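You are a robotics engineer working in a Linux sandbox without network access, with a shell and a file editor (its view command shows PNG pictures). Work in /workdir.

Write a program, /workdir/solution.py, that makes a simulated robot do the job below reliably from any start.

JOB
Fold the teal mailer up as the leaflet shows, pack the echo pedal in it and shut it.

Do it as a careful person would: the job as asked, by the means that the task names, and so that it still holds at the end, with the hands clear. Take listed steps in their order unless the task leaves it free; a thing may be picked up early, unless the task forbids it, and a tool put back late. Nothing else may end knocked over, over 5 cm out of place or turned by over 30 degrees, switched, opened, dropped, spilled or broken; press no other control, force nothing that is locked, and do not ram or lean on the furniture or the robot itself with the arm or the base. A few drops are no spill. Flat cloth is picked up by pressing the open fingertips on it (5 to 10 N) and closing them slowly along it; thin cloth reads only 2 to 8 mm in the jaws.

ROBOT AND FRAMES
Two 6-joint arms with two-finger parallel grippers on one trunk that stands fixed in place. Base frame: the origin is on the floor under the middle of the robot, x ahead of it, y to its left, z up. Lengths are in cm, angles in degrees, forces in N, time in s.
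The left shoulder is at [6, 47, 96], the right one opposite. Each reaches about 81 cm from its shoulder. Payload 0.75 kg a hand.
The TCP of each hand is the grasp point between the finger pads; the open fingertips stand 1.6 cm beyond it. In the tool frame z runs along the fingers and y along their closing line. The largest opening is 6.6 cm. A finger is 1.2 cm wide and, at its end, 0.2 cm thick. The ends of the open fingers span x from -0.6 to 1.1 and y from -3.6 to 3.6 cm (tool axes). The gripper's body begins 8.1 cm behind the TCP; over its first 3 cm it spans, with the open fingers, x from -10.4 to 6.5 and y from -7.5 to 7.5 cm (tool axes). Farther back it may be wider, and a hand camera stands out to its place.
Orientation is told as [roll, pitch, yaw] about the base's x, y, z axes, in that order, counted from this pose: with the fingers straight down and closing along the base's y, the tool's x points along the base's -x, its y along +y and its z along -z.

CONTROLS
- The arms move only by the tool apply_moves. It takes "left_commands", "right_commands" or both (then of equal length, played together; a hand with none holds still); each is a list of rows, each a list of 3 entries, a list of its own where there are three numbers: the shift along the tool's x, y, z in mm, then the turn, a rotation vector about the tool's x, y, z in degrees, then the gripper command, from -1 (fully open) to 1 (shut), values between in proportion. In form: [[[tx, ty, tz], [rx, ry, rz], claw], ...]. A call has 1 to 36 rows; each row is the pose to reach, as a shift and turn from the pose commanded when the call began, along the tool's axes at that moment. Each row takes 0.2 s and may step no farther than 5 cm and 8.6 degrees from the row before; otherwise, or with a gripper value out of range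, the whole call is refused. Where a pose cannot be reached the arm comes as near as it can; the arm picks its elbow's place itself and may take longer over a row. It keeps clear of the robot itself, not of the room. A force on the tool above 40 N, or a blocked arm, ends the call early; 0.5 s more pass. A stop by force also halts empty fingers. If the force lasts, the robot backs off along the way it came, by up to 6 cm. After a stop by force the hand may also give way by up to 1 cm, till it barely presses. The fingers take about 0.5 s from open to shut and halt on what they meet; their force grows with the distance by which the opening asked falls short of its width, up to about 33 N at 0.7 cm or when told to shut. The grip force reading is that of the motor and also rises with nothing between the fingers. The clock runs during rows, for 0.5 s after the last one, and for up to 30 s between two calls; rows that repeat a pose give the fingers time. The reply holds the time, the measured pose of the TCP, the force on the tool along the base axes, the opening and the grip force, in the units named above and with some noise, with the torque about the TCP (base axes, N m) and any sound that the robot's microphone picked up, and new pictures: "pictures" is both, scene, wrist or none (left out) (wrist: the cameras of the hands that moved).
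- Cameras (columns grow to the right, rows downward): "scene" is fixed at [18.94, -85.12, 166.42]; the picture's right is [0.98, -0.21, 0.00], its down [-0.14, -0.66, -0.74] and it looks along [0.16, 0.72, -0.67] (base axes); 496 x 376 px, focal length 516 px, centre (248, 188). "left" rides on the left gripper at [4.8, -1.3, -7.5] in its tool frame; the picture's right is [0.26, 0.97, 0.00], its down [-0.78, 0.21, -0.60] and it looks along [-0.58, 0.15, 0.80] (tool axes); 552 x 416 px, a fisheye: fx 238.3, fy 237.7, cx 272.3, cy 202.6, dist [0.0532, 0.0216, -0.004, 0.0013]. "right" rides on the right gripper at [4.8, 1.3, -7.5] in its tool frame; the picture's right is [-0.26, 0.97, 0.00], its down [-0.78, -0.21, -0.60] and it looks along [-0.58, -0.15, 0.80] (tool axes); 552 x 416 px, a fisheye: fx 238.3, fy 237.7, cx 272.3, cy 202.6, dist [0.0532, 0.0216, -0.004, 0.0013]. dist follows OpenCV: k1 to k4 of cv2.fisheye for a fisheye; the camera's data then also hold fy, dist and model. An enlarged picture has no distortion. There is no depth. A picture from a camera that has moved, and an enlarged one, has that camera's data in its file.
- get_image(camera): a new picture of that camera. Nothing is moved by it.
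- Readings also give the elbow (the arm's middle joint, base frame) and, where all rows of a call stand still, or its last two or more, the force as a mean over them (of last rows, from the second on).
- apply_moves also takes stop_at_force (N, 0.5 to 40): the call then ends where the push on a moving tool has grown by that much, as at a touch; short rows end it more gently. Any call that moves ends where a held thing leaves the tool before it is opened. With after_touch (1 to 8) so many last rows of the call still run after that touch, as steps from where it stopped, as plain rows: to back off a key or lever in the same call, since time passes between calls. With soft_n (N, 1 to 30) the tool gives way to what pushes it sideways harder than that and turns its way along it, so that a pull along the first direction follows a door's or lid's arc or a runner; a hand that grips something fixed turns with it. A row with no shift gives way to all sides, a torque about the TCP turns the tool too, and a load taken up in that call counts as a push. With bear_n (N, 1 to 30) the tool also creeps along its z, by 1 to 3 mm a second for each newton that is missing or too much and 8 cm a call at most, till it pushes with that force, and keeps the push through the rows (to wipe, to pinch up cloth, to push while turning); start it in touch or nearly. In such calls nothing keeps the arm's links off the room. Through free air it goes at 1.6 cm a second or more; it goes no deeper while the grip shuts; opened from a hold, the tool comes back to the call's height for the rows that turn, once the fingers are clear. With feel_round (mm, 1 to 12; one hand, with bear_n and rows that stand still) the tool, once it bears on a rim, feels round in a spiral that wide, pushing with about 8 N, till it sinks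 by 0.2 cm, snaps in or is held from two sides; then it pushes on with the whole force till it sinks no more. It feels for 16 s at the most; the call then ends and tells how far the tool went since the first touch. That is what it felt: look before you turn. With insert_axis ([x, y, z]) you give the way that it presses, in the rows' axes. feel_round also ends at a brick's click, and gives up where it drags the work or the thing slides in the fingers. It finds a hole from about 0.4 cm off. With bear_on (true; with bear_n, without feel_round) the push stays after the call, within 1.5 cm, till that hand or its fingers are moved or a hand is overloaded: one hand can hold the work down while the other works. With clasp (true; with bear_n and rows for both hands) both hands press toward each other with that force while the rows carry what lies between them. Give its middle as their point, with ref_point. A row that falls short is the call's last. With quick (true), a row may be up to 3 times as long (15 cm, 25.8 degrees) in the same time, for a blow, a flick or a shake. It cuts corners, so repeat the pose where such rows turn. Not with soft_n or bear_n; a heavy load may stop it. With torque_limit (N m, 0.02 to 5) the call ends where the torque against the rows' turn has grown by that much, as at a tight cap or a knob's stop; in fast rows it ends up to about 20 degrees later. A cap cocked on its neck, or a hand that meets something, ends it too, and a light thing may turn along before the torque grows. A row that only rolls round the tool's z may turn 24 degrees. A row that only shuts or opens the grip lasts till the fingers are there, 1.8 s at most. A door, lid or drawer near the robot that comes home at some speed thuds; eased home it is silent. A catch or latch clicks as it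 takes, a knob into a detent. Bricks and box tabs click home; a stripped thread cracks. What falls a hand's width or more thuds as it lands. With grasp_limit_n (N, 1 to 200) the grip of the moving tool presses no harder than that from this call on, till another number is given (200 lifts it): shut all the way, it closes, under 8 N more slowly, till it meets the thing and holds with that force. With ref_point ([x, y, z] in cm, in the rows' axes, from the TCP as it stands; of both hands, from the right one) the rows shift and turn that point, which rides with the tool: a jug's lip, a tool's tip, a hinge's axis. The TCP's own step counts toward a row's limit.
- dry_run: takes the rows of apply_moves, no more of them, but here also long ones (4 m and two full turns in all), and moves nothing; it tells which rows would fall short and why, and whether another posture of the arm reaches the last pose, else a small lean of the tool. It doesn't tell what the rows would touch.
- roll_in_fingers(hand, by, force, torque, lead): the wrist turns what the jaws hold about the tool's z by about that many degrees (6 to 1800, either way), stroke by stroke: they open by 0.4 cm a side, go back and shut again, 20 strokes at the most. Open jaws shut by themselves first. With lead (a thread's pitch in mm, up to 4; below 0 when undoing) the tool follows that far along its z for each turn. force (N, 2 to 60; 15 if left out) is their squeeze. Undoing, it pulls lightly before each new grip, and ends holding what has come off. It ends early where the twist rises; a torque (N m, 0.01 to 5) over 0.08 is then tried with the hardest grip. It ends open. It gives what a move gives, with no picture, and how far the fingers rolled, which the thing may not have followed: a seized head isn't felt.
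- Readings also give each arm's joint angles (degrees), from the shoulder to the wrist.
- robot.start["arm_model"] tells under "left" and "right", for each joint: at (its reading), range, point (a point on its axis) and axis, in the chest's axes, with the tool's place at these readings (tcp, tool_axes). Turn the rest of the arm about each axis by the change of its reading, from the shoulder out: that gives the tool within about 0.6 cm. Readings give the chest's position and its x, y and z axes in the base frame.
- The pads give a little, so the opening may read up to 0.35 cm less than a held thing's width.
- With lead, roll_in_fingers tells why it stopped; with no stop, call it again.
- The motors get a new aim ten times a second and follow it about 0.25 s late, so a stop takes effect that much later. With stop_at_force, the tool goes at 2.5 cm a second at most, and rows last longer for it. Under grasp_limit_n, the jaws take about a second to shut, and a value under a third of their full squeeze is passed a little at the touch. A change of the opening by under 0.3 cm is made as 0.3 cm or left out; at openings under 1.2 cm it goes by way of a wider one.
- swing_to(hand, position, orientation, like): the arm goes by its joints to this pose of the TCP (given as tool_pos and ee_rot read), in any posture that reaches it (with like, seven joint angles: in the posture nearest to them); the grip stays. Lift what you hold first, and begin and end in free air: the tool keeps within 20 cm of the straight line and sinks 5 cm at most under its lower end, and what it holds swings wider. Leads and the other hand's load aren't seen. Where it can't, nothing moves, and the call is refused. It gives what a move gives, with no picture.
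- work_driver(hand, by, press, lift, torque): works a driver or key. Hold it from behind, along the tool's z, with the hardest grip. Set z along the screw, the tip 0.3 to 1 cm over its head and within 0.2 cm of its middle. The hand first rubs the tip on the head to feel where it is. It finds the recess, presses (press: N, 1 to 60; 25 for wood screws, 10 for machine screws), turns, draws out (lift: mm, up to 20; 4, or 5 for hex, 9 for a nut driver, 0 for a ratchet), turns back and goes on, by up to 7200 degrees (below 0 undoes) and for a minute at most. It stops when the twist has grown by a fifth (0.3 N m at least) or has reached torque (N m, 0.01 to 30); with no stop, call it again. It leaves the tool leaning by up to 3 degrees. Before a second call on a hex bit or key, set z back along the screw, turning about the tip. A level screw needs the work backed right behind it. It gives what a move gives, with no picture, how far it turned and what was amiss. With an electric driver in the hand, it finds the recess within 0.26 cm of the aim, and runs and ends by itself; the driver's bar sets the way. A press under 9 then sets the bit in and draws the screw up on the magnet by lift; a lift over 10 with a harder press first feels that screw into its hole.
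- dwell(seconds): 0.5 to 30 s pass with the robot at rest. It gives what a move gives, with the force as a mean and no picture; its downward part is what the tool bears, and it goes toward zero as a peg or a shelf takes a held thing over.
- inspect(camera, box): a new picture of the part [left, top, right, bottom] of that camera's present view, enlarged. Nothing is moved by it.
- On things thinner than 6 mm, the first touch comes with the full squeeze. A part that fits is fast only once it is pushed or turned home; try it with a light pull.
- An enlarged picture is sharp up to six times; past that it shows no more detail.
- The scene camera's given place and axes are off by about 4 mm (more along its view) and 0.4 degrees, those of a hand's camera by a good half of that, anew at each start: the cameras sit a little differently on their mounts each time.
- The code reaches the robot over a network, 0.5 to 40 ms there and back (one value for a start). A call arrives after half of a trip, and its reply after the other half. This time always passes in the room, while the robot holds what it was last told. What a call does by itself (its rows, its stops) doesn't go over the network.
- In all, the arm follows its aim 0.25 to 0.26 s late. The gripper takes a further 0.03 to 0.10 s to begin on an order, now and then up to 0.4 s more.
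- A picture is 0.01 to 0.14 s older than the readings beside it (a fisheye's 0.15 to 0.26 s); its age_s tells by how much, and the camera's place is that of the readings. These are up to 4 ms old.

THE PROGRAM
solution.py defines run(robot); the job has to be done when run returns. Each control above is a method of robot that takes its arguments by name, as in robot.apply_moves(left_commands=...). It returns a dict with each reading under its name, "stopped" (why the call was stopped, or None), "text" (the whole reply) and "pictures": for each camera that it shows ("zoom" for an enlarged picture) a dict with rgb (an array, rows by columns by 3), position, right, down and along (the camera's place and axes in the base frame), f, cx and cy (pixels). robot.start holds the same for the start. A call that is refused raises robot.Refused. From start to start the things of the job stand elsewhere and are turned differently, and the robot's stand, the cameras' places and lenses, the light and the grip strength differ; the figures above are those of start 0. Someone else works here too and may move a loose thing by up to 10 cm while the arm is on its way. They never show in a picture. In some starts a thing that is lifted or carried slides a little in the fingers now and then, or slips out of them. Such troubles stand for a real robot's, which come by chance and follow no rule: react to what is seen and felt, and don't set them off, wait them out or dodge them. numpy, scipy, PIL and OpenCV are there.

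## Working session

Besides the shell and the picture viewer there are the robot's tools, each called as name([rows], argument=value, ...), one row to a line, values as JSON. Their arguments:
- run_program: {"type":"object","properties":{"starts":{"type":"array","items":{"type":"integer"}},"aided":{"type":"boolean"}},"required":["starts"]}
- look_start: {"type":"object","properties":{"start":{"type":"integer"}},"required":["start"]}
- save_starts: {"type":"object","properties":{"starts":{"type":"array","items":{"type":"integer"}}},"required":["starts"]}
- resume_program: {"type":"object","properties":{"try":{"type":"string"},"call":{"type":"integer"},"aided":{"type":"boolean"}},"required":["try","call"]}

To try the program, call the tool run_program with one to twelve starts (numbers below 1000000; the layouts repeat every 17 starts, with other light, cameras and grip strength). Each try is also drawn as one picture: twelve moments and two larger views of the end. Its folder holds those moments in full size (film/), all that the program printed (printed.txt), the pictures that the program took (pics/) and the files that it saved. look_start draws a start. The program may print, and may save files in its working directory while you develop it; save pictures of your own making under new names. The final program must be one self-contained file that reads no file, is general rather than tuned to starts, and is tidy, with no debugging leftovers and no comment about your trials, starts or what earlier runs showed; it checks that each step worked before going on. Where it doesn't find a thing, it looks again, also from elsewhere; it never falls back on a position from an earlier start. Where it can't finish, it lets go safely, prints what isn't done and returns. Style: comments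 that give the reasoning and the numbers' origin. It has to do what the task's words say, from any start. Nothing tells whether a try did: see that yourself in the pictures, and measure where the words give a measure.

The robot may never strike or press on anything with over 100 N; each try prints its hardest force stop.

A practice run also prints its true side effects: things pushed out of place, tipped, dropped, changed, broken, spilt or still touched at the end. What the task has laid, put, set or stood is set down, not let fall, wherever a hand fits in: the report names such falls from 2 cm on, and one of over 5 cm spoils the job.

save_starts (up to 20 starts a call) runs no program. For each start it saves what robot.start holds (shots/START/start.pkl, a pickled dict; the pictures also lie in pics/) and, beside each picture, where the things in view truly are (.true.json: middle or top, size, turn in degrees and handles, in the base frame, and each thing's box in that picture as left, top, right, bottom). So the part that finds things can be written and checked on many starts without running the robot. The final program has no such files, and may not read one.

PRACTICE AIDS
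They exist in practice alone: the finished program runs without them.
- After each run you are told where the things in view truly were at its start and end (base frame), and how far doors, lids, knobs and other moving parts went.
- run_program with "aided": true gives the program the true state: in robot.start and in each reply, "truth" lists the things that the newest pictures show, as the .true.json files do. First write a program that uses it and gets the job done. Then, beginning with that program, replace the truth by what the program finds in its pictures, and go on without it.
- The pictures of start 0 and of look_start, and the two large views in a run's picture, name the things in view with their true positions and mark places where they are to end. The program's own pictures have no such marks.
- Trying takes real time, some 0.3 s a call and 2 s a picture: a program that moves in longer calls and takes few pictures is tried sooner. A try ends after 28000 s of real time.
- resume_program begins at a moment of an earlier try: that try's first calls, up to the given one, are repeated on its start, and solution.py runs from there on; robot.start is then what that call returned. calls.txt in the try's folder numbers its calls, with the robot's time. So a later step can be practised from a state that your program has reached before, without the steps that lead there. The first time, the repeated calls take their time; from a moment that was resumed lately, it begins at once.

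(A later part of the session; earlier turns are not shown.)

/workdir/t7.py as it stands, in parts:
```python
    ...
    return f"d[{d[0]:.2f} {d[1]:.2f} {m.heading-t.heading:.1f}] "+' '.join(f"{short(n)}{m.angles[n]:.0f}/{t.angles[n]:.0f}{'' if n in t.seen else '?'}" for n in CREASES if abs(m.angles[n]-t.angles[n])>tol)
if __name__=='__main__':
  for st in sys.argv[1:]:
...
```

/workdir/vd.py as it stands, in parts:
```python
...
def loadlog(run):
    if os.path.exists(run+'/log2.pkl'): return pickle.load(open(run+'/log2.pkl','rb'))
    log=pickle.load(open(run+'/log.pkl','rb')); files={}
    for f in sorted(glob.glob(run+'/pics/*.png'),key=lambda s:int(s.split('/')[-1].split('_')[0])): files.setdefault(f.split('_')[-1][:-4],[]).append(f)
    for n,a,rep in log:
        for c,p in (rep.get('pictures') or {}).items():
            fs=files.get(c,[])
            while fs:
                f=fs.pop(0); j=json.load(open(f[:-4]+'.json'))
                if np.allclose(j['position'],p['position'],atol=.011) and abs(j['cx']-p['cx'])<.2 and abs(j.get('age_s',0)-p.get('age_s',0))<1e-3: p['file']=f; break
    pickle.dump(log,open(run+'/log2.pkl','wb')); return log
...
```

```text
Interrupted while trying to pack the pedal: stopped in row 3 (right hand): the held thing left the tool; the commanded pose is now the measured one
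Trying again to pack the pedal.
The pedal is packed and the mailer is shut.

start 10560: the program ran to its end; ended at 647 s after 365 calls; force stops 0; side effects: none; picture: runs/042_start10560/film.png
truly, at the start (base frame, cm): teal mailer middle [35.9, 0.0, 74.1], turned -117.0 degrees; echo pedal middle [59.6, -21.4, 76.1], turned -81.0 degrees; teal mailer inside top [36.3, -0.2, 74.3], turned -117.0 degrees; teal mailer front wall middle [28.2, 3.8, 74.1], turned to 0.0 degrees (shut 90.0, open 0.0); teal mailer left front ear middle [33.7, 14.6, 74.1], turned to -0.0 degrees (shut 90.0, open 0.0); teal mailer left outer wall middle [41.5, 11.2, 74.1], turned to -0.0 degrees (shut 90.0, open 0.0); teal mailer left wall top middle [42.9, 14.0, 74.1], turned to 0.0 degrees (shut 90.0, open 0.0); teal mailer back wall middle [43.7, -3.9, 74.1], turned to -0.0 degrees (shut 90.0, open 0.0); teal mailer left inner wall middle [44.3, 16.7, 74.1], turned to 0.0 degrees (shut 90.0, open 0.0); teal mailer left back ear middle [48.9, 7.0, 74.1], turned to 0.0 degrees (shut 90.0, open 0.0); teal mailer right front ear middle [22.9, -7.0, 74.1], turned to -0.0 degrees (shut 90.0, open 0.0); teal mailer right outer wall middle [30.3, -11.3, 74.1], turned to -0.0 degrees (shut 90.0, open 0.0); teal mailer right back ear middle [38.1, -14.7, 74.1], turned to 0.0 degrees (shut 90.0, open 0.0); teal mailer right wall top middle [28.9, -14.1, 74.1], turned to 0.0 degrees (shut 90.0, open 0.0); teal mailer lid middle [51.3, -7.7, 74.1], turned to -0.0 degrees (shut 90.0, open 0.0); teal mailer left lid wing middle [56.2, 1.8, 74.1], turned to 0.0 degrees (shut 90.0, open 0.0)
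truly, at the end (base frame, cm): teal mailer middle [33.7, 1.6, 74.1], turned -95.0 degrees; teal mailer right wall top middle [32.9, -7.9, 79.6], turned to 92.4 degrees (shut 90.0, open 0.0); teal mailer left wall top middle [34.6, 11.0, 79.7], turned to 89.8 degrees (shut 90.0, open 0.0); teal mailer right lid wing middle [33.0, -7.1, 77.4], turned to 88.9 degrees (shut 90.0, open 0.0); teal mailer right outer wall middle [32.9, -8.3, 76.9], turned to 89.5 degrees (shut 90.0, open 0.0); teal mailer left lid wing middle [34.4, 10.2, 77.4], turned to 90.3 degrees (shut 90.0, open 0.0); teal mailer right inner wall middle [33.0, -7.5, 76.9], turned to 86.8 degrees (shut 90.0, open 0.0); teal mailer left outer wall middle [34.6, 11.4, 76.9], turned to 89.5 degrees (shut 90.0, open 0.0); teal mailer left inner wall middle [34.5, 10.7, 77.0], turned to 89.4 degrees (shut 90.0, open 0.0); teal mailer lid middle [33.8, 1.6, 79.4], turned to 90.9 degrees (shut 90.0, open 0.0); teal mailer front wall middle [27.8, 2.1, 76.9], turned to 89.0 degrees (shut 90.0, open 0.0); teal mailer tuck flap middle [28.1, 2.0, 76.8], turned to 88.6 degrees (shut 90.0, open 0.0); teal mailer back wall middle [39.6, 1.1, 76.9], turned to 91.4 degrees (shut 90.0, open 0.0); mailer leaflet middle [74.2, 9.2, 87.3], turned -76.0 degrees
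truly, parts that move: teal mailer front wall turns from 90 (shut) to 0 (open) degrees: 0 at the start, -0.5 to 144.5 on the way, 89 at the end; teal mailer left front ear turns from 90 (shut) to 0 (open) degrees: -0 at the start, -23.9 to 150.5 on the way, 89.5 at the end; teal mailer left outer wall turns from 90 (shut) to 0 (open) degrees: -0 at the start, -0.1 to 90.4 on the way, 89.5 at the end; teal mailer left wall top turns from 90 (shut) to 0 (open) degrees: 0 at the start, 0 to 98.6 on the way, 89.8 at the end; teal mailer back wall turns from 90 (shut) to 0 (open) degrees: -0 at the start, -0 to 144.8 on the way, 91.4 at the end; teal mailer left inner wall turns from 90 (shut) to 0 (open) degrees: 0 at the start, 0 to 111.3 on the way, 89.4 at the end; teal mailer left back ear turns from 90 (shut) to 0 (open) degrees: 0 at the start, -23.1 to 150.1 on the way, 89.5 at the end; teal mailer right front ear turns from 90 (shut) to 0 (open) degrees: -0 at the start, -18.5 to 155.5 on the way, 89.5 at the end
The pedal is packed and the mailer is shut.

start 10680: the program ran to its end; ended at 659 s after 368 calls; force stops 0; side effects: none; picture: runs/042_start10680/film.png
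truly, at the start (base frame, cm): teal mailer middle [30.9, 4.0, 74.1], turned -69.0 degrees; echo pedal middle [60.3, -23.7, 76.1], turned 88.0 degrees; teal mailer inside top [31.3, 4.2, 74.3], turned -69.0 degrees; teal mailer back wall middle [39.0, 7.1, 74.1], turned to -0.0 degrees (shut 90.0, open 0.0); teal mailer left back ear middle [34.6, 18.4, 74.1], turned to 0.0 degrees (shut 90.0, open 0.0); teal mailer left outer wall middle [26.4, 15.8, 74.1], turned to -0.0 degrees (shut 90.0, open 0.0); teal mailer left wall top middle [25.3, 18.7, 74.1], turned to 0.0 degrees (shut 90.0, open 0.0); teal mailer lid middle [46.9, 10.1, 74.1], turned to -0.0 degrees (shut 90.0, open 0.0); teal mailer left lid wing middle [43.3, 20.2, 74.1], turned to 0.0 degrees (shut 90.0, open 0.0); teal mailer left inner wall middle [24.3, 21.5, 74.1], turned to 0.0 degrees (shut 90.0, open 0.0); teal mailer front wall middle [22.8, 1.0, 74.1], turned to 0.0 degrees (shut 90.0, open 0.0); teal mailer left front ear middle [18.6, 12.3, 74.1], turned to -0.0 degrees (shut 90.0, open 0.0); teal mailer right back ear middle [43.1, -4.3, 74.1], turned to 0.0 degrees (shut 90.0, open 0.0); teal mailer right outer wall middle [35.3, -7.7, 74.1], turned to -0.0 degrees (shut 90.0, open 0.0); teal mailer right lid wing middle [50.8, 0.1, 74.1], turned to 0.0 degrees (shut 90.0, open 0.0); teal mailer tuck flap middle [54.5, 13.0, 74.1], turned to -0.0 degrees (shut 90.0, open 0.0)
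truly, at the end (base frame, cm): teal mailer right wall top middle [33.1, -7.3, 79.6], turned to 92.3 degrees (shut 90.0, open 0.0); teal mailer left wall top middle [34.5, 11.7, 79.6], turned to 90.6 degrees (shut 90.0, open 0.0); teal mailer right lid wing middle [33.2, -6.5, 77.4], turned to 89.3 degrees (shut 90.0, open 0.0); teal mailer right outer wall middle [33.1, -7.6, 76.9], turned to 89.5 degrees (shut 90.0, open 0.0); teal mailer left lid wing middle [34.4, 10.9, 77.4], turned to 90.1 degrees (shut 90.0, open 0.0); teal mailer right inner wall middle [33.2, -6.9, 76.9], turned to 86.9 degrees (shut 90.0, open 0.0); teal mailer left outer wall middle [34.5, 12.0, 76.9], turned to 89.5 degrees (shut 90.0, open 0.0); teal mailer left inner wall middle [34.4, 11.3, 76.9], turned to 88.7 degrees (shut 90.0, open 0.0); teal mailer lid middle [33.8, 2.2, 79.4], turned to 90.9 degrees (shut 90.0, open 0.0); teal mailer front wall middle [27.9, 2.6, 76.9], turned to 89.0 degrees (shut 90.0, open 0.0); teal mailer tuck flap middle [28.2, 2.6, 76.8], turned to 88.7 degrees (shut 90.0, open 0.0); teal mailer back wall middle [39.6, 1.8, 76.9], turned to 91.4 degrees (shut 90.0, open 0.0); mailer leaflet middle [74.2, 9.8, 87.3], turned -90.0 degrees
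truly, parts that move: teal mailer back wall turns from 90 (shut) to 0 (open) degrees: -0 at the start, -0 to 144.9 on the way, 91.4 at the end; teal mailer left back ear turns from 90 (shut) to 0 (open) degrees: 0 at the start, -23 to 151.2 on the way, 89.5 at the end; teal mailer left outer wall turns from 90 (shut) to 0 (open) degrees: -0 at the start, -0.1 to 90.4 on the way, 89.5 at the end; teal mailer left wall top turns from 90 (shut) to 0 (open) degrees: 0 at the start, 0 to 98.2 on the way, 90.6 at the end; teal mailer lid turns from 90 (shut) to 0 (open) degrees: -0 at the start, -3.3 to 90.9 on the way, 90.9 at the end; teal mailer left lid wing turns from 90 (shut) to 0 (open) degrees: 0 at the start, 0 to 157.7 on the way, 90.1 at the end; teal mailer left inner wall turns from 90 (shut) to 0 (open) degrees: 0 at the start, 0 to 110.5 on the way, 88.7 at the end; teal mailer front wall turns from 90 (shut) to 0 (open) degrees: 0 at the start, -0.2 to 144.5 on the way, 89 at the end
The pedal is packed and the mailer is shut.

start 10800: the program ran to its end; ended at 632 s after 354 calls; force stops 0; side effects: none; picture: runs/042_start10800/film.png
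truly, at the start (base frame, cm): teal mailer middle [34.3, 7.0, 74.1], turned -116.0 degrees; echo pedal middle [57.5, -24.1, 76.1], turned -72.0 degrees; teal mailer inside top [34.7, 6.8, 74.3], turned -116.0 degrees; teal mailer left front ear middle [32.1, 21.6, 74.1], turned to -0.0 degrees (shut 90.0, open 0.0); teal mailer front wall middle [26.6, 10.8, 74.1], turned to 0.0 degrees (shut 90.0, open 0.0); teal mailer left outer wall middle [40.0, 18.3, 74.1], turned to -0.0 degrees (shut 90.0, open 0.0); teal mailer left wall top middle [41.3, 21.0, 74.1], turned to 0.0 degrees (shut 90.0, open 0.0); teal mailer left inner wall middle [42.7, 23.8, 74.1], turned to 0.0 degrees (shut 90.0, open 0.0); teal mailer left back ear middle [47.4, 14.0, 74.1], turned to 0.0 degrees (shut 90.0, open 0.0); teal mailer back wall middle [42.1, 3.1, 74.1], turned to -0.0 degrees (shut 90.0, open 0.0); teal mailer right front ear middle [21.3, 0.0, 74.1], turned to -0.0 degrees (shut 90.0, open 0.0); teal mailer right outer wall middle [28.7, -4.3, 74.1], turned to -0.0 degrees (shut 90.0, open 0.0); teal mailer left lid wing middle [54.6, 8.9, 74.1], turned to 0.0 degrees (shut 90.0, open 0.0); teal mailer right wall top middle [27.4, -7.0, 74.1], turned to 0.0 degrees (shut 90.0, open 0.0); teal mailer right back ear middle [36.6, -7.6, 74.1], turned to 0.0 degrees (shut 90.0, open 0.0); teal mailer lid middle [49.7, -0.6, 74.1], turned to -0.0 degrees (shut 90.0, open 0.0)
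truly, at the end (base frame, cm): teal mailer right wall top middle [34.5, -7.6, 79.6], turned to 91.4 degrees (shut 90.0, open 0.0); teal mailer left wall top middle [36.3, 11.3, 79.7], turned to 90.2 degrees (shut 90.0, open 0.0); teal mailer right lid wing middle [34.6, -6.8, 77.4], turned to 91.8 degrees (shut 90.0, open 0.0); teal mailer left lid wing middle [36.1, 10.4, 77.4], turned to 92.1 degrees (shut 90.0, open 0.0); teal mailer right outer wall middle [34.5, -8.0, 76.9], turned to 89.5 degrees (shut 90.0, open 0.0); teal mailer left outer wall middle [36.3, 11.7, 76.9], turned to 89.5 degrees (shut 90.0, open 0.0); teal mailer right inner wall middle [34.6, -7.3, 76.9], turned to 87.8 degrees (shut 90.0, open 0.0); teal mailer left inner wall middle [36.2, 10.9, 76.9], turned to 89.1 degrees (shut 90.0, open 0.0); teal mailer lid middle [35.4, 1.8, 79.4], turned to 90.9 degrees (shut 90.0, open 0.0); teal mailer front wall middle [29.5, 2.4, 76.9], turned to 88.9 degrees (shut 90.0, open 0.0); teal mailer tuck flap middle [29.8, 2.4, 76.8], turned to 88.6 degrees (shut 90.0, open 0.0); teal mailer back wall middle [41.2, 1.3, 76.9], turned to 91.4 degrees (shut 90.0, open 0.0); mailer leaflet middle [75.1, 5.9, 87.3], turned -100.0 degrees
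truly, parts that move: teal mailer left front ear turns from 90 (shut) to 0 (open) degrees: -0 at the start, -24 to 151.3 on the way, 89.5 at the end; teal mailer front wall turns from 90 (shut) to 0 (open) degrees: 0 at the start, -0.4 to 144.1 on the way, 88.9 at the end; teal mailer left outer wall turns from 90 (shut) to 0 (open) degrees: -0 at the start, -0.1 to 90.4 on the way, 89.5 at the end; teal mailer left wall top turns from 90 (shut) to 0 (open) degrees: 0 at the start, 0 to 98.5 on the way, 90.2 at the end; teal mailer left inner wall turns from 90 (shut) to 0 (open) degrees: 0 at the start, 0 to 109.6 on the way, 89.1 at the end; teal mailer left back ear turns from 90 (shut) to 0 (open) degrees: 0 at the start, -23.8 to 151.1 on the way, 89.5 at the end; teal mailer back wall turns from 90 (shut) to 0 (open) degrees: -0 at the start, -0 to 145.1 on the way, 91.4 at the end; teal mailer right front ear turns from 90 (shut) to 0 (open) degrees: -0 at the start, -17.5 to 151.2 on the way, 89.5 at the end
The pedal is packed and the mailer is shut.

start 10920: the program ran to its end; ended at 639 s after 357 calls; force stops 0; side effects: none; picture: runs/042_start10920/film.png
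truly, at the start (base frame, cm): teal mailer middle [30.5, 0.3, 74.1], turned -56.0 degrees; echo pedal middle [55.9, -22.1, 76.1], turned -94.0 degrees; teal mailer inside top [30.8, 0.5, 74.3], turned -56.0 degrees; teal mailer back wall middle [37.7, 5.1, 74.1], turned to -0.0 degrees (shut 90.0, open 0.0); teal mailer left back ear middle [30.8, 15.0, 74.1], turned to 0.0 degrees (shut 90.0, open 0.0); teal mailer lid middle [44.7, 9.9, 74.1], turned to -0.0 degrees (shut 90.0, open 0.0); teal mailer left outer wall middle [23.4, 10.7, 74.1], turned to -0.0 degrees (shut 90.0, open 0.0); teal mailer left lid wing middle [38.8, 18.8, 74.1], turned to 0.0 degrees (shut 90.0, open 0.0); teal mailer right back ear middle [44.3, -5.0, 74.1], turned to 0.0 degrees (shut 90.0, open 0.0); teal mailer left wall top middle [21.7, 13.2, 74.1], turned to 0.0 degrees (shut 90.0, open 0.0); teal mailer front wall middle [23.4, -4.6, 74.1], turned to 0.0 degrees (shut 90.0, open 0.0); teal mailer right lid wing middle [50.8, 1.1, 74.1], turned to 0.0 degrees (shut 90.0, open 0.0); teal mailer right outer wall middle [37.6, -10.2, 74.1], turned to -0.0 degrees (shut 90.0, open 0.0); teal mailer left inner wall middle [20.0, 15.8, 74.1], turned to 0.0 degrees (shut 90.0, open 0.0); teal mailer tuck flap middle [51.4, 14.4, 74.1], turned to -0.0 degrees (shut 90.0, open 0.0); teal mailer left front ear middle [16.7, 5.5, 74.1], turned to -0.0 degrees (shut 90.0, open 0.0)
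truly, at the end (base frame, cm): teal mailer right wall top middle [34.1, -7.4, 79.7], turned to 89.4 degrees (shut 90.0, open 0.0); teal mailer left wall top middle [35.8, 11.6, 79.7], turned to 90.4 degrees (shut 90.0, open 0.0); teal mailer right lid wing middle [34.1, -6.5, 77.4], turned to 90.3 degrees (shut 90.0, open 0.0); teal mailer left lid wing middle [35.7, 10.8, 77.4], turned to 89.6 degrees (shut 90.0, open 0.0); teal mailer right outer wall middle [34.1, -7.7, 76.9], turned to 89.5 degrees (shut 90.0, open 0.0); teal mailer left outer wall middle [35.8, 11.9, 76.9], turned to 89.5 degrees (shut 90.0, open 0.0); teal mailer right inner wall middle [34.1, -7.0, 77.0], turned to 89.9 degrees (shut 90.0, open 0.0); teal mailer left inner wall middle [35.8, 11.2, 76.9], turned to 88.8 degrees (shut 90.0, open 0.0); teal mailer lid middle [35.0, 2.1, 79.4], turned to 90.9 degrees (shut 90.0, open 0.0); teal mailer front wall middle [29.0, 2.6, 76.9], turned to 89.0 degrees (shut 90.0, open 0.0); teal mailer tuck flap middle [29.3, 2.6, 76.8], turned to 88.6 degrees (shut 90.0, open 0.0); teal mailer back wall middle [40.8, 1.6, 76.9], turned to 91.4 degrees (shut 90.0, open 0.0); mailer leaflet middle [72.0, 9.4, 87.3], turned -89.0 degrees
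truly, parts that move: teal mailer back wall turns from 90 (shut) to 0 (open) degrees: -0 at the start, -0 to 144.8 on the way, 91.4 at the end; teal mailer left back ear turns from 90 (shut) to 0 (open) degrees: 0 at the start, -23.1 to 150.7 on the way, 89.5 at the end; teal mailer lid turns from 90 (shut) to 0 (open) degrees: -0 at the start, -2.2 to 90.9 on the way, 90.9 at the end; teal mailer left outer wall turns from 90 (shut) to 0 (open) degrees: -0 at the start, -0.1 to 90.5 on the way, 89.5 at the end; teal mailer left lid wing turns from 90 (shut) to 0 (open) degrees: 0 at the start, 0 to 155.2 on the way, 89.6 at the end; teal mailer right back ear turns from 90 (shut) to 0 (open) degrees: 0 at the start, -19.9 to 150.4 on the way, 89.5 at the end; teal mailer left wall top turns from 90 (shut) to 0 (open) degrees: 0 at the start, 0 to 98.1 on the way, 90.4 at the end; teal mailer front wall turns from 90 (shut) to 0 (open) degrees: 0 at the start, -0.4 to 144 on the way, 89 at the end
The pedal is packed and the mailer is shut.

start 11040: the program ran to its end; ended at 648 s after 368 calls; force stops 0; side effects: none; picture: runs/042_start11040/film.png
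truly, at the start (base frame, cm): teal mailer middle [31.0, -0.5, 74.1], turned -85.0 degrees; echo pedal middle [52.3, -21.7, 76.1], turned -93.0 degrees; teal mailer inside top [31.4, -0.4, 74.3], turned -85.0 degrees; teal mailer left outer wall middle [29.9, 12.1, 74.1], turned to -0.0 degrees (shut 90.0, open 0.0); teal mailer left back ear middle [38.5, 12.3, 74.1], turned to 0.0 degrees (shut 90.0, open 0.0); teal mailer left wall top middle [29.7, 15.2, 74.1], turned to 0.0 degrees (shut 90.0, open 0.0); teal mailer left inner wall middle [29.4, 18.2, 74.1], turned to 0.0 degrees (shut 90.0, open 0.0); teal mailer right inner wall middle [32.5, -19.1, 74.1], turned to 0.0 degrees (shut 90.0, open 0.0); teal mailer back wall middle [39.6, 0.2, 74.1], turned to -0.0 degrees (shut 90.0, open 0.0); teal mailer right back ear middle [40.5, -11.8, 74.1], turned to 0.0 degrees (shut 90.0, open 0.0); teal mailer right wall top middle [32.3, -16.1, 74.1], turned to 0.0 degrees (shut 90.0, open 0.0); teal mailer left front ear middle [21.5, 10.9, 74.1], turned to -0.0 degrees (shut 90.0, open 0.0); teal mailer left lid wing middle [47.3, 11.6, 74.1], turned to 0.0 degrees (shut 90.0, open 0.0); teal mailer right outer wall middle [32.0, -13.0, 74.1], turned to -0.0 degrees (shut 90.0, open 0.0); teal mailer right lid wing middle [49.1, -9.7, 74.1], turned to 0.0 degrees (shut 90.0, open 0.0); teal mailer front wall middle [22.4, -1.2, 74.1], turned to 0.0 degrees (shut 90.0, open 0.0)
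truly, at the end (base frame, cm): teal mailer right wall top middle [33.5, -7.8, 79.7], turned to 90.0 degrees (shut 90.0, open 0.0); teal mailer left wall top middle [35.0, 11.2, 79.7], turned to 86.1 degrees (shut 90.0, open 0.0); teal mailer right lid wing middle [33.5, -7.0, 77.4], turned to 88.9 degrees (shut 90.0, open 0.0); teal mailer right outer wall middle [33.5, -8.1, 76.9], turned to 89.5 degrees (shut 90.0, open 0.0); teal mailer right inner wall middle [33.6, -7.4, 76.9], turned to 89.2 degrees (shut 90.0, open 0.0); teal mailer left lid wing middle [34.9, 10.4, 77.4], turned to 89.4 degrees (shut 90.0, open 0.0); teal mailer left outer wall middle [35.0, 11.5, 76.9], turned to 89.5 degrees (shut 90.0, open 0.0); teal mailer left inner wall middle [34.9, 10.8, 77.0], turned to 93.2 degrees (shut 90.0, open 0.0); teal mailer lid middle [34.3, 1.7, 79.4], turned to 90.9 degrees (shut 90.0, open 0.0); teal mailer front wall middle [28.3, 2.2, 76.9], turned to 88.9 degrees (shut 90.0, open 0.0); teal mailer tuck flap middle [28.6, 2.1, 76.8], turned to 88.7 degrees (shut 90.0, open 0.0); teal mailer back wall middle [40.1, 1.3, 76.9], turned to 91.4 degrees (shut 90.0, open 0.0)
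truly, parts that move: teal mailer left outer wall turns from 90 (shut) to 0 (open) degrees: -0 at the start, -0.1 to 90.5 on the way, 89.5 at the end; teal mailer left back ear turns from 90 (shut) to 0 (open) degrees: 0 at the start, -22.6 to 149.9 on the way, 89.5 at the end; teal mailer left wall top turns from 90 (shut) to 0 (open) degrees: 0 at the start, 0 to 96 on the way, 86.1 at the end; teal mailer left inner wall turns from 90 (shut) to 0 (open) degrees: 0 at the start, 0 to 109.4 on the way, 93.2 at the end; teal mailer right inner wall turns from 90 (shut) to 0 (open) degrees: 0 at the start, 0 to 109.1 on the way, 89.2 at the end; teal mailer back wall turns from 90 (shut) to 0 (open) degrees: -0 at the start, -0 to 144.5 on the way, 91.4 at the end; teal mailer right back ear turns from 90 (shut) to 0 (open) degrees: 0 at the start, -19.2 to 150 on the way, 89.5 at the end; teal mailer right wall top turns from 90 (shut) to 0 (open) degrees: 0 at the start, 0 to 96.7 on the way, 90 at the end
The pedal is packed and the mailer is shut.

start 11160: the program ran to its end; ended at 640 s after 361 calls; force stops 0; side effects: none; picture: runs/042_start11160/film.png
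truly, at the start (base frame, cm): teal mailer middle [31.5, -6.5, 74.1], turned -61.0 degrees; echo pedal middle [52.9, -24.3, 76.1], turned 166.0 degrees; teal mailer inside top [31.8, -6.3, 74.3], turned -61.0 degrees; teal mailer right front ear middle [29.9, -21.2, 74.1], turned to -0.0 degrees (shut 90.0, open 0.0); teal mailer right inner wall middle [40.6, -22.8, 74.1], turned to 0.0 degrees (shut 90.0, open 0.0); teal mailer right wall top middle [39.1, -20.2, 74.1], turned to 0.0 degrees (shut 90.0, open 0.0); teal mailer right outer wall middle [37.6, -17.5, 74.1], turned to -0.0 degrees (shut 90.0, open 0.0); teal mailer front wall middle [23.9, -10.7, 74.1], turned to 0.0 degrees (shut 90.0, open 0.0); teal mailer left outer wall middle [25.3, 4.5, 74.1], turned to -0.0 degrees (shut 90.0, open 0.0); teal mailer left wall top middle [23.8, 7.2, 74.1], turned to 0.0 degrees (shut 90.0, open 0.0); teal mailer left back ear middle [33.0, 8.2, 74.1], turned to 0.0 degrees (shut 90.0, open 0.0); teal mailer left inner wall middle [22.4, 9.8, 74.1], turned to 0.0 degrees (shut 90.0, open 0.0); teal mailer left front ear middle [18.1, -0.1, 74.1], turned to -0.0 degrees (shut 90.0, open 0.0); teal mailer back wall middle [39.0, -2.3, 74.1], turned to -0.0 degrees (shut 90.0, open 0.0); teal mailer left lid wing middle [41.4, 11.3, 74.1], turned to 0.0 degrees (shut 90.0, open 0.0); teal mailer right lid wing middle [51.8, -7.4, 74.1], turned to 0.0 degrees (shut 90.0, open 0.0)
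truly, at the end (base frame, cm): teal mailer right wall top middle [35.3, -7.0, 79.6], turned to 91.2 degrees (shut 90.0, open 0.0); teal mailer left wall top middle [37.1, 12.0, 79.6], turned to 90.7 degrees (shut 90.0, open 0.0); teal mailer right lid wing middle [35.4, -6.2, 77.4], turned to 88.9 degrees (shut 90.0, open 0.0); teal mailer right outer wall middle [35.3, -7.3, 76.9], turned to 89.5 degrees (shut 90.0, open 0.0); teal mailer left lid wing middle [37.0, 11.0, 77.4], turned to 96.1 degrees (shut 90.0, open 0.0); teal mailer right inner wall middle [35.4, -6.6, 76.9], turned to 88.0 degrees (shut 90.0, open 0.0); teal mailer left outer wall middle [37.2, 12.3, 76.9], turned to 89.5 degrees (shut 90.0, open 0.0); teal mailer left inner wall middle [37.1, 11.6, 76.9], turned to 88.6 degrees (shut 90.0, open 0.0); teal mailer lid middle [36.3, 2.5, 79.4], turned to 90.9 degrees (shut 90.0, open 0.0); teal mailer front wall middle [30.3, 3.1, 76.9], turned to 88.5 degrees (shut 90.0, open 0.0); teal mailer tuck flap middle [30.6, 3.1, 76.8], turned to 88.6 degrees (shut 90.0, open 0.0); teal mailer back wall middle [42.1, 2.0, 76.9], turned to 91.4 degrees (shut 90.0, open 0.0); mailer leaflet middle [74.8, 12.5, 87.3], turned -86.0 degrees
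truly, parts that move: teal mailer right front ear turns from 90 (shut) to 0 (open) degrees: -0 at the start, -19.3 to 155.1 on the way, 89.5 at the end; teal mailer right inner wall turns from 90 (shut) to 0 (open) degrees: 0 at the start, 0 to 109.5 on the way, 88 at the end; teal mailer right wall top turns from 90 (shut) to 0 (open) degrees: 0 at the start, 0 to 97.3 on the way, 91.2 at the end; teal mailer right outer wall turns from 90 (shut) to 0 (open) degrees: -0 at the start, -0.1 to 90.4 on the way, 89.5 at the end; teal mailer front wall turns from 90 (shut) to 0 (open) degrees: 0 at the start, 0 to 144.8 on the way, 88.5 at the end; teal mailer left outer wall turns from 90 (shut) to 0 (open) degrees: -0 at the start, -0.1 to 90.5 on the way, 89.5 at the end; teal mailer left wall top turns from 90 (shut) to 0 (open) degrees: 0 at the start, 0 to 98.1 on the way, 90.7 at the end; teal mailer left back ear turns from 90 (shut) to 0 (open) degrees: 0 at the start, -23.5 to 151.1 on the way, 89.5 at the end
The pedal is packed and the mailer is shut.

start 11280: the program ran to its end; ended at 629 s after 352 calls; force stops 0; side effects: none; picture: runs/042_start11280/film.png
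truly, at the start (base frame, cm): teal mailer middle [33.0, 4.2, 74.1], turned -67.0 degrees; echo pedal middle [57.5, -24.2, 76.1], turned 22.0 degrees; teal mailer inside top [33.4, 4.3, 74.3], turned -67.0 degrees; teal mailer right inner wall middle [40.4, -13.0, 74.1], turned to 0.0 degrees (shut 90.0, open 0.0); teal mailer right wall top middle [39.2, -10.2, 74.1], turned to 0.0 degrees (shut 90.0, open 0.0); teal mailer right front ear middle [29.9, -10.3, 74.1], turned to -0.0 degrees (shut 90.0, open 0.0); teal mailer right outer wall middle [38.0, -7.4, 74.1], turned to -0.0 degrees (shut 90.0, open 0.0); teal mailer left outer wall middle [28.0, 15.8, 74.1], turned to -0.0 degrees (shut 90.0, open 0.0); teal mailer left front ear middle [20.4, 11.9, 74.1], turned to -0.0 degrees (shut 90.0, open 0.0); teal mailer left wall top middle [26.8, 18.6, 74.1], turned to 0.0 degrees (shut 90.0, open 0.0); teal mailer right back ear middle [45.6, -3.6, 74.1], turned to 0.0 degrees (shut 90.0, open 0.0); teal mailer left inner wall middle [25.6, 21.4, 74.1], turned to 0.0 degrees (shut 90.0, open 0.0); teal mailer front wall middle [25.1, 0.8, 74.1], turned to 0.0 degrees (shut 90.0, open 0.0); teal mailer left back ear middle [36.0, 18.7, 74.1], turned to 0.0 degrees (shut 90.0, open 0.0); teal mailer back wall middle [41.0, 7.6, 74.1], turned to -0.0 degrees (shut 90.0, open 0.0); teal mailer left lid wing middle [44.6, 20.9, 74.1], turned to 0.0 degrees (shut 90.0, open 0.0)
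truly, at the end (base frame, cm): teal mailer right wall top middle [34.0, -7.4, 79.6], turned to 92.3 degrees (shut 90.0, open 0.0); teal mailer left wall top middle [35.2, 11.6, 79.7], turned to 85.3 degrees (shut 90.0, open 0.0); teal mailer right lid wing middle [34.1, -6.6, 77.4], turned to 88.9 degrees (shut 90.0, open 0.0); teal mailer right outer wall middle [34.0, -7.7, 76.9], turned to 89.5 degrees (shut 90.0, open 0.0); teal mailer right inner wall middle [34.1, -7.0, 76.9], turned to 86.9 degrees (shut 90.0, open 0.0); teal mailer left lid wing middle [35.1, 10.8, 77.4], turned to 89.1 degrees (shut 90.0, open 0.0); teal mailer left outer wall middle [35.2, 11.9, 76.9], turned to 89.5 degrees (shut 90.0, open 0.0); teal mailer left inner wall middle [35.2, 11.2, 77.0], turned to 93.9 degrees (shut 90.0, open 0.0); teal mailer lid middle [34.7, 2.1, 79.4], turned to 90.9 degrees (shut 90.0, open 0.0); teal mailer front wall middle [28.7, 2.5, 76.9], turned to 89.0 degrees (shut 90.0, open 0.0); teal mailer tuck flap middle [29.0, 2.5, 76.8], turned to 88.7 degrees (shut 90.0, open 0.0); teal mailer back wall middle [40.4, 1.8, 76.9], turned to 91.4 degrees (shut 90.0, open 0.0)
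truly, parts that move: teal mailer right inner wall turns from 90 (shut) to 0 (open) degrees: 0 at the start, 0 to 110.3 on the way, 86.9 at the end; teal mailer right wall top turns from 90 (shut) to 0 (open) degrees: 0 at the start, 0 to 96.2 on the way, 92.3 at the end; teal mailer right front ear turns from 90 (shut) to 0 (open) degrees: -0 at the start, -15.2 to 152.1 on the way, 89.5 at the end; teal mailer right outer wall turns from 90 (shut) to 0 (open) degrees: -0 at the start, -0.1 to 90.5 on the way, 89.5 at the end; teal mailer left outer wall turns from 90 (shut) to 0 (open) degrees: -0 at the start, -0.1 to 90.5 on the way, 89.5 at the end; teal mailer left front ear turns from 90 (shut) to 0 (open) degrees: -0 at the start, -22.5 to 148.5 on the way, 89.5 at the end; teal mailer left wall top turns from 90 (shut) to 0 (open) degrees: 0 at the start, 0 to 91.7 on the way, 85.3 at the end; teal mailer right back ear turns from 90 (shut) to 0 (open) degrees: 0 at the start, -17.6 to 151.8 on the way, 89.5 at the end
The pedal is packed and the mailer is shut.

start 11400: the program ran to its end; ended at 668 s after 376 calls; force stops 0; side effects: none; picture: runs/042_start11400/film.png
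truly, at the start (base frame, cm): teal mailer middle [31.6, -4.0, 74.1], turned -71.0 degrees; echo pedal middle [60.5, -25.0, 76.1], turned 32.0 degrees; teal mailer inside top [32.0, -3.9, 74.3], turned -71.0 degrees; teal mailer left back ear middle [35.7, 10.2, 74.1], turned to 0.0 degrees (shut 90.0, open 0.0); teal mailer left outer wall middle [27.5, 7.9, 74.1], turned to -0.0 degrees (shut 90.0, open 0.0); teal mailer left wall top middle [26.5, 10.8, 74.1], turned to 0.0 degrees (shut 90.0, open 0.0); teal mailer back wall middle [39.8, -1.2, 74.1], turned to -0.0 degrees (shut 90.0, open 0.0); teal mailer left lid wing middle [44.4, 11.8, 74.1], turned to 0.0 degrees (shut 90.0, open 0.0); teal mailer left inner wall middle [25.5, 13.7, 74.1], turned to 0.0 degrees (shut 90.0, open 0.0); teal mailer lid middle [47.8, 1.6, 74.1], turned to -0.0 degrees (shut 90.0, open 0.0); teal mailer left front ear middle [19.6, 4.7, 74.1], turned to -0.0 degrees (shut 90.0, open 0.0); teal mailer right inner wall middle [37.7, -21.7, 74.1], turned to 0.0 degrees (shut 90.0, open 0.0); teal mailer front wall middle [23.4, -6.8, 74.1], turned to 0.0 degrees (shut 90.0, open 0.0); teal mailer right wall top middle [36.7, -18.8, 74.1], turned to 0.0 degrees (shut 90.0, open 0.0); teal mailer right front ear middle [27.5, -18.2, 74.1], turned to -0.0 degrees (shut 90.0, open 0.0); teal mailer right outer wall middle [35.7, -15.9, 74.1], turned to -0.0 degrees (shut 90.0, open 0.0)
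truly, at the end (base frame, cm): teal mailer right wall top middle [33.3, -7.5, 79.6], turned to 92.4 degrees (shut 90.0, open 0.0); teal mailer left wall top middle [34.6, 11.5, 79.7], turned to 89.2 degrees (shut 90.0, open 0.0); teal mailer right lid wing middle [33.4, -6.6, 77.4], turned to 90.5 degrees (shut 90.0, open 0.0); teal mailer right outer wall middle [33.3, -7.8, 76.9], turned to 89.5 degrees (shut 90.0, open 0.0); teal mailer left lid wing middle [34.5, 10.7, 77.4], turned to 91.3 degrees (shut 90.0, open 0.0); teal mailer right inner wall middle [33.4, -7.1, 76.9], turned to 86.9 degrees (shut 90.0, open 0.0); teal mailer left outer wall middle [34.6, 11.9, 76.9], turned to 89.5 degrees (shut 90.0, open 0.0); teal mailer left inner wall middle [34.6, 11.1, 77.0], turned to 90.1 degrees (shut 90.0, open 0.0); teal mailer lid middle [34.0, 2.0, 79.4], turned to 90.9 degrees (shut 90.0, open 0.0); teal mailer front wall middle [28.0, 2.4, 76.9], turned to 89.0 degrees (shut 90.0, open 0.0); teal mailer tuck flap middle [28.4, 2.4, 76.8], turned to 88.7 degrees (shut 90.0, open 0.0); teal mailer back wall middle [39.8, 1.6, 76.9], turned to 91.4 degrees (shut 90.0, open 0.0)
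truly, parts that move: teal mailer left back ear turns from 90 (shut) to 0 (open) degrees: 0 at the start, -23.5 to 154.7 on the way, 89.5 at the end; teal mailer left outer wall turns from 90 (shut) to 0 (open) degrees: -0 at the start, -0.1 to 90.5 on the way, 89.5 at the end; teal mailer left wall top turns from 90 (shut) to 0 (open) degrees: 0 at the start, 0 to 97.8 on the way, 89.2 at the end; teal mailer back wall turns from 90 (shut) to 0 (open) degrees: -0 at the start, -0 to 144.9 on the way, 91.4 at the end; teal mailer left lid wing turns from 90 (shut) to 0 (open) degrees: 0 at the start, 0 to 157.7 on the way, 91.3 at the end; teal mailer left inner wall turns from 90 (shut) to 0 (open) degrees: 0 at the start, 0 to 109.7 on the way, 90.1 at the end; teal mailer lid turns from 90 (shut) to 0 (open) degrees: -0 at the start, -2.4 to 90.9 on the way, 90.9 at the end; teal mailer left front ear turns from 90 (shut) to 0 (open) degrees: -0 at the start, -24.4 to 149.2 on the way, 89.5 at the end
The pedal is packed and the mailer is shut.

start 11520: the program ran to its end; ended at 677 s after 385 calls; force stops 0; side effects: none; picture: runs/042_start11520/film.png
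truly, at the start (base frame, cm): teal mailer middle [29.7, -6.5, 74.1], turned -54.0 degrees; echo pedal middle [54.3, -24.2, 76.1], turned -100.0 degrees; teal mailer inside top [30.0, -6.3, 74.3], turned -54.0 degrees; teal mailer right inner wall middle [40.7, -21.7, 74.1], turned to 0.0 degrees (shut 90.0, open 0.0); teal mailer right front ear middle [29.9, -21.3, 74.1], turned to -0.0 degrees (shut 90.0, open 0.0); teal mailer right wall top middle [38.9, -19.2, 74.1], turned to 0.0 degrees (shut 90.0, open 0.0); teal mailer back wall middle [36.7, -1.4, 74.1], turned to -0.0 degrees (shut 90.0, open 0.0); teal mailer right outer wall middle [37.1, -16.7, 74.1], turned to -0.0 degrees (shut 90.0, open 0.0); teal mailer left back ear middle [29.5, 8.3, 74.1], turned to 0.0 degrees (shut 90.0, open 0.0); teal mailer lid middle [43.6, 3.6, 74.1], turned to -0.0 degrees (shut 90.0, open 0.0); teal mailer left lid wing middle [37.4, 12.3, 74.1], turned to 0.0 degrees (shut 90.0, open 0.0); teal mailer left outer wall middle [22.3, 3.7, 74.1], turned to -0.0 degrees (shut 90.0, open 0.0); teal mailer left wall top middle [20.5, 6.2, 74.1], turned to 0.0 degrees (shut 90.0, open 0.0); teal mailer tuck flap middle [50.2, 8.3, 74.1], turned to -0.0 degrees (shut 90.0, open 0.0); teal mailer left inner wall middle [18.7, 8.7, 74.1], turned to 0.0 degrees (shut 90.0, open 0.0); teal mailer right back ear middle [43.7, -11.3, 74.1], turned to 0.0 degrees (shut 90.0, open 0.0)
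truly, at the end (base frame, cm): teal mailer right wall top middle [35.2, -7.0, 79.6], turned to 92.5 degrees (shut 90.0, open 0.0); teal mailer left wall top middle [36.3, 12.0, 79.7], turned to 86.6 degrees (shut 90.0, open 0.0); teal mailer right lid wing middle [35.2, -6.2, 77.4], turned to 91.2 degrees (shut 90.0, open 0.0); teal mailer right outer wall middle [35.2, -7.4, 76.9], turned to 89.5 degrees (shut 90.0, open 0.0); teal mailer left lid wing middle [36.2, 11.2, 77.4], turned to 88.9 degrees (shut 90.0, open 0.0); teal mailer right inner wall middle [35.2, -6.6, 76.9], turned to 86.7 degrees (shut 90.0, open 0.0); teal mailer left outer wall middle [36.3, 12.3, 76.9], turned to 89.5 degrees (shut 90.0, open 0.0); teal mailer left inner wall middle [36.3, 11.6, 77.0], turned to 92.6 degrees (shut 90.0, open 0.0); teal mailer lid middle [35.8, 2.5, 79.4], turned to 90.9 degrees (shut 90.0, open 0.0); teal mailer front wall middle [29.8, 2.8, 76.9], turned to 88.8 degrees (shut 90.0, open 0.0); teal mailer tuck flap middle [30.1, 2.8, 76.8], turned to 88.6 degrees (shut 90.0, open 0.0); teal mailer back wall middle [41.6, 2.1, 76.9], turned to 91.4 degrees (shut 90.0, open 0.0); mailer leaflet middle [73.2, 10.2, 87.3], turned -95.0 degrees
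truly, parts that move: teal mailer right inner wall turns from 90 (shut) to 0 (open) degrees: 0 at the start, -0.1 to 108.9 on the way, 86.7 at the end; teal mailer right front ear turns from 90 (shut) to 0 (open) degrees: -0 at the start, -14.3 to 153.2 on the way, 89.5 at the end; teal mailer right wall top turns from 90 (shut) to 0 (open) degrees: 0 at the start, 0 to 96.1 on the way, 92.5 at the end; teal mailer back wall turns from 90 (shut) to 0 (open) degrees: -0 at the start, -0 to 142.8 on the way, 91.4 at the end; teal mailer right outer wall turns from 90 (shut) to 0 (open) degrees: -0 at the start, -0.1 to 90.4 on the way, 89.5 at the end; teal mailer left back ear turns from 90 (shut) to 0 (open) degrees: 0 at the start, -20 to 147.8 on the way, 89.5 at the end; teal mailer lid turns from 90 (shut) to 0 (open) degrees: -0 at the start, -3 to 90.9 on the way, 90.9 at the end; teal mailer left lid wing turns from 90 (shut) to 0 (open) degrees: 0 at the start, 0 to 150.7 on the way, 88.9 at the end
Trying again to move the mailer to raise the back wall.
Interrupted while trying to pack the pedal: stopped in row 10 (right hand): the held thing left the tool; the commanded pose is now the measured one
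Trying again to pack the pedal.
The pedal is packed and the mailer is shut.
```

View /workdir/runs/042_start10440/film.png

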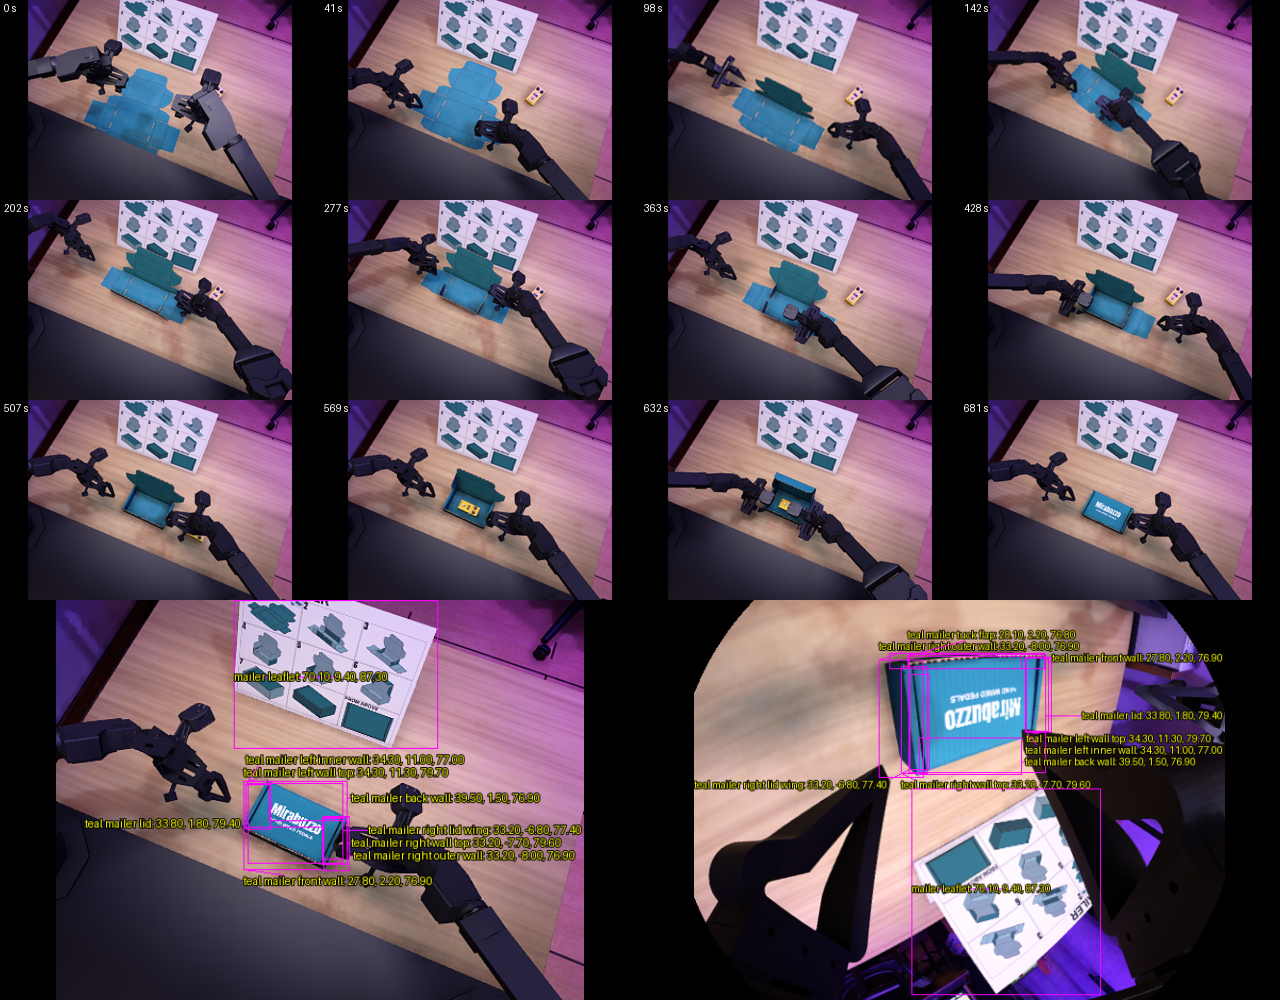

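```bash
cd /workdir; ls runs/042_start10440 runs/042_start10440/film; grep -n "stopped\|left the" runs/042_start10440/calls.txt runs/042_start11520/calls.txt | cut -c1-220; sed -n 272,300p runs/042_start10440/calls.txt | cut -c1-200; cat t21.py
```

```text
runs/042_start10440:
calls.txt
film
film.png
pics
printed.txt
solution.py

runs/042_start10440/film:
00_0s.png
01_41s.png
02_98s.png
03_142s.png
04_202s.png
05_277s.png
06_363s.png
07_428s.png
08_507s.png
09_569s.png
10_632s.png
11_681s.png
272 487.6 s get_image
273 489.8 s apply_moves
274 491.8 s apply_moves
275 493.1 s apply_moves
276 496.5 s apply_moves
277 498.0 s apply_moves
278 499.1 s apply_moves
279 501.9 s apply_moves
280 502.6 s swing_to
281 503.4 s swing_to
282 506.9 s apply_moves
283 506.9 s get_image
284 507.0 s get_image
285 507.1 s get_image
286 510.2 s apply_moves
287 513.0 s apply_moves
288 513.1 s get_image
289 513.1 s get_image
290 516.1 s apply_moves
291 516.1 s get_image
292 518.3 s apply_moves
293 520.3 s apply_moves
294 521.6 s apply_moves
295 523.4 s apply_moves
296 525.1 s apply_moves
297 527.8 s apply_moves
298 529.6 s apply_moves
299 530.9 s apply_moves
300 533.5 s apply_moves
from vd import *
d=sys.argv[1]; L=loadlog(d); ims=[]
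for i in map(int,sys.argv[2:]):
    for c,p in L[i][2]['pictures'].items(): ims.append(rgbof(p)['rgb'])
sheet(ims,min(3,len(ims)),'m1.png',.8)
```

```bash
cd /workdir && cat > ps.py <<'EOF'
"""sheet of a run's own pictures: ps.py RUN first count [cams] -> m1.png"""
import sys,glob,cv2,numpy as np
def pics(d): return sorted(glob.glob(d+'/pics/*.png'),key=lambda s:int(s.split('/')[-1].split('_')[0]))
def calls(d):
    return [int(l.split()[0]) for l in open(d+'/calls.txt') if 'get_image' in l]
def sheet(items,c=4,w=320,name='m1.png'):
    ims=[]
    for f,t in items:
        i=cv2.imread(f); i=cv2.resize(i,(w,w*3//4),interpolation=cv2.INTER_AREA); cv2.putText(i,t,(3,14),0,.45,(0,255,255),1); ims.append(i)
    ims+=[np.zeros_like(ims[0])]*(-len(ims)%c); cv2.imwrite(name,np.vstack([np.hstack(ims[k:k+c]) for k in range(0,len(ims),c)]))
def at(d,a,b,cams=('left','right','scene')):
    P,C=pics(d),calls(d); P=P[len(P)-len(C):]
    return [(f,f"{d.split('start')[-1]} c{n} {f.split('_')[-1][:-4]}") for f,n in zip(P,C) if a<=n<=b and f.split('_')[-1][:-4] in cams]
if __name__=='__main__':
    items=[]
    for s in sys.argv[1:]:
        d,a,b,*c=s.split(':'); items+=at('runs/'+d,int(a),int(b),*([c[0].split(',')] if c else []))
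    sheet(items)
EOF
grep -n swing_to runs/042_start11520/calls.txt; python3 ps.py 042_start10440:272:308:right 042_start11520:280:322:right
```

```text
1:1 1.9 s swing_to
2:2 3.0 s swing_to
292:292 512.6 s swing_to
293:293 513.3 s swing_to
```

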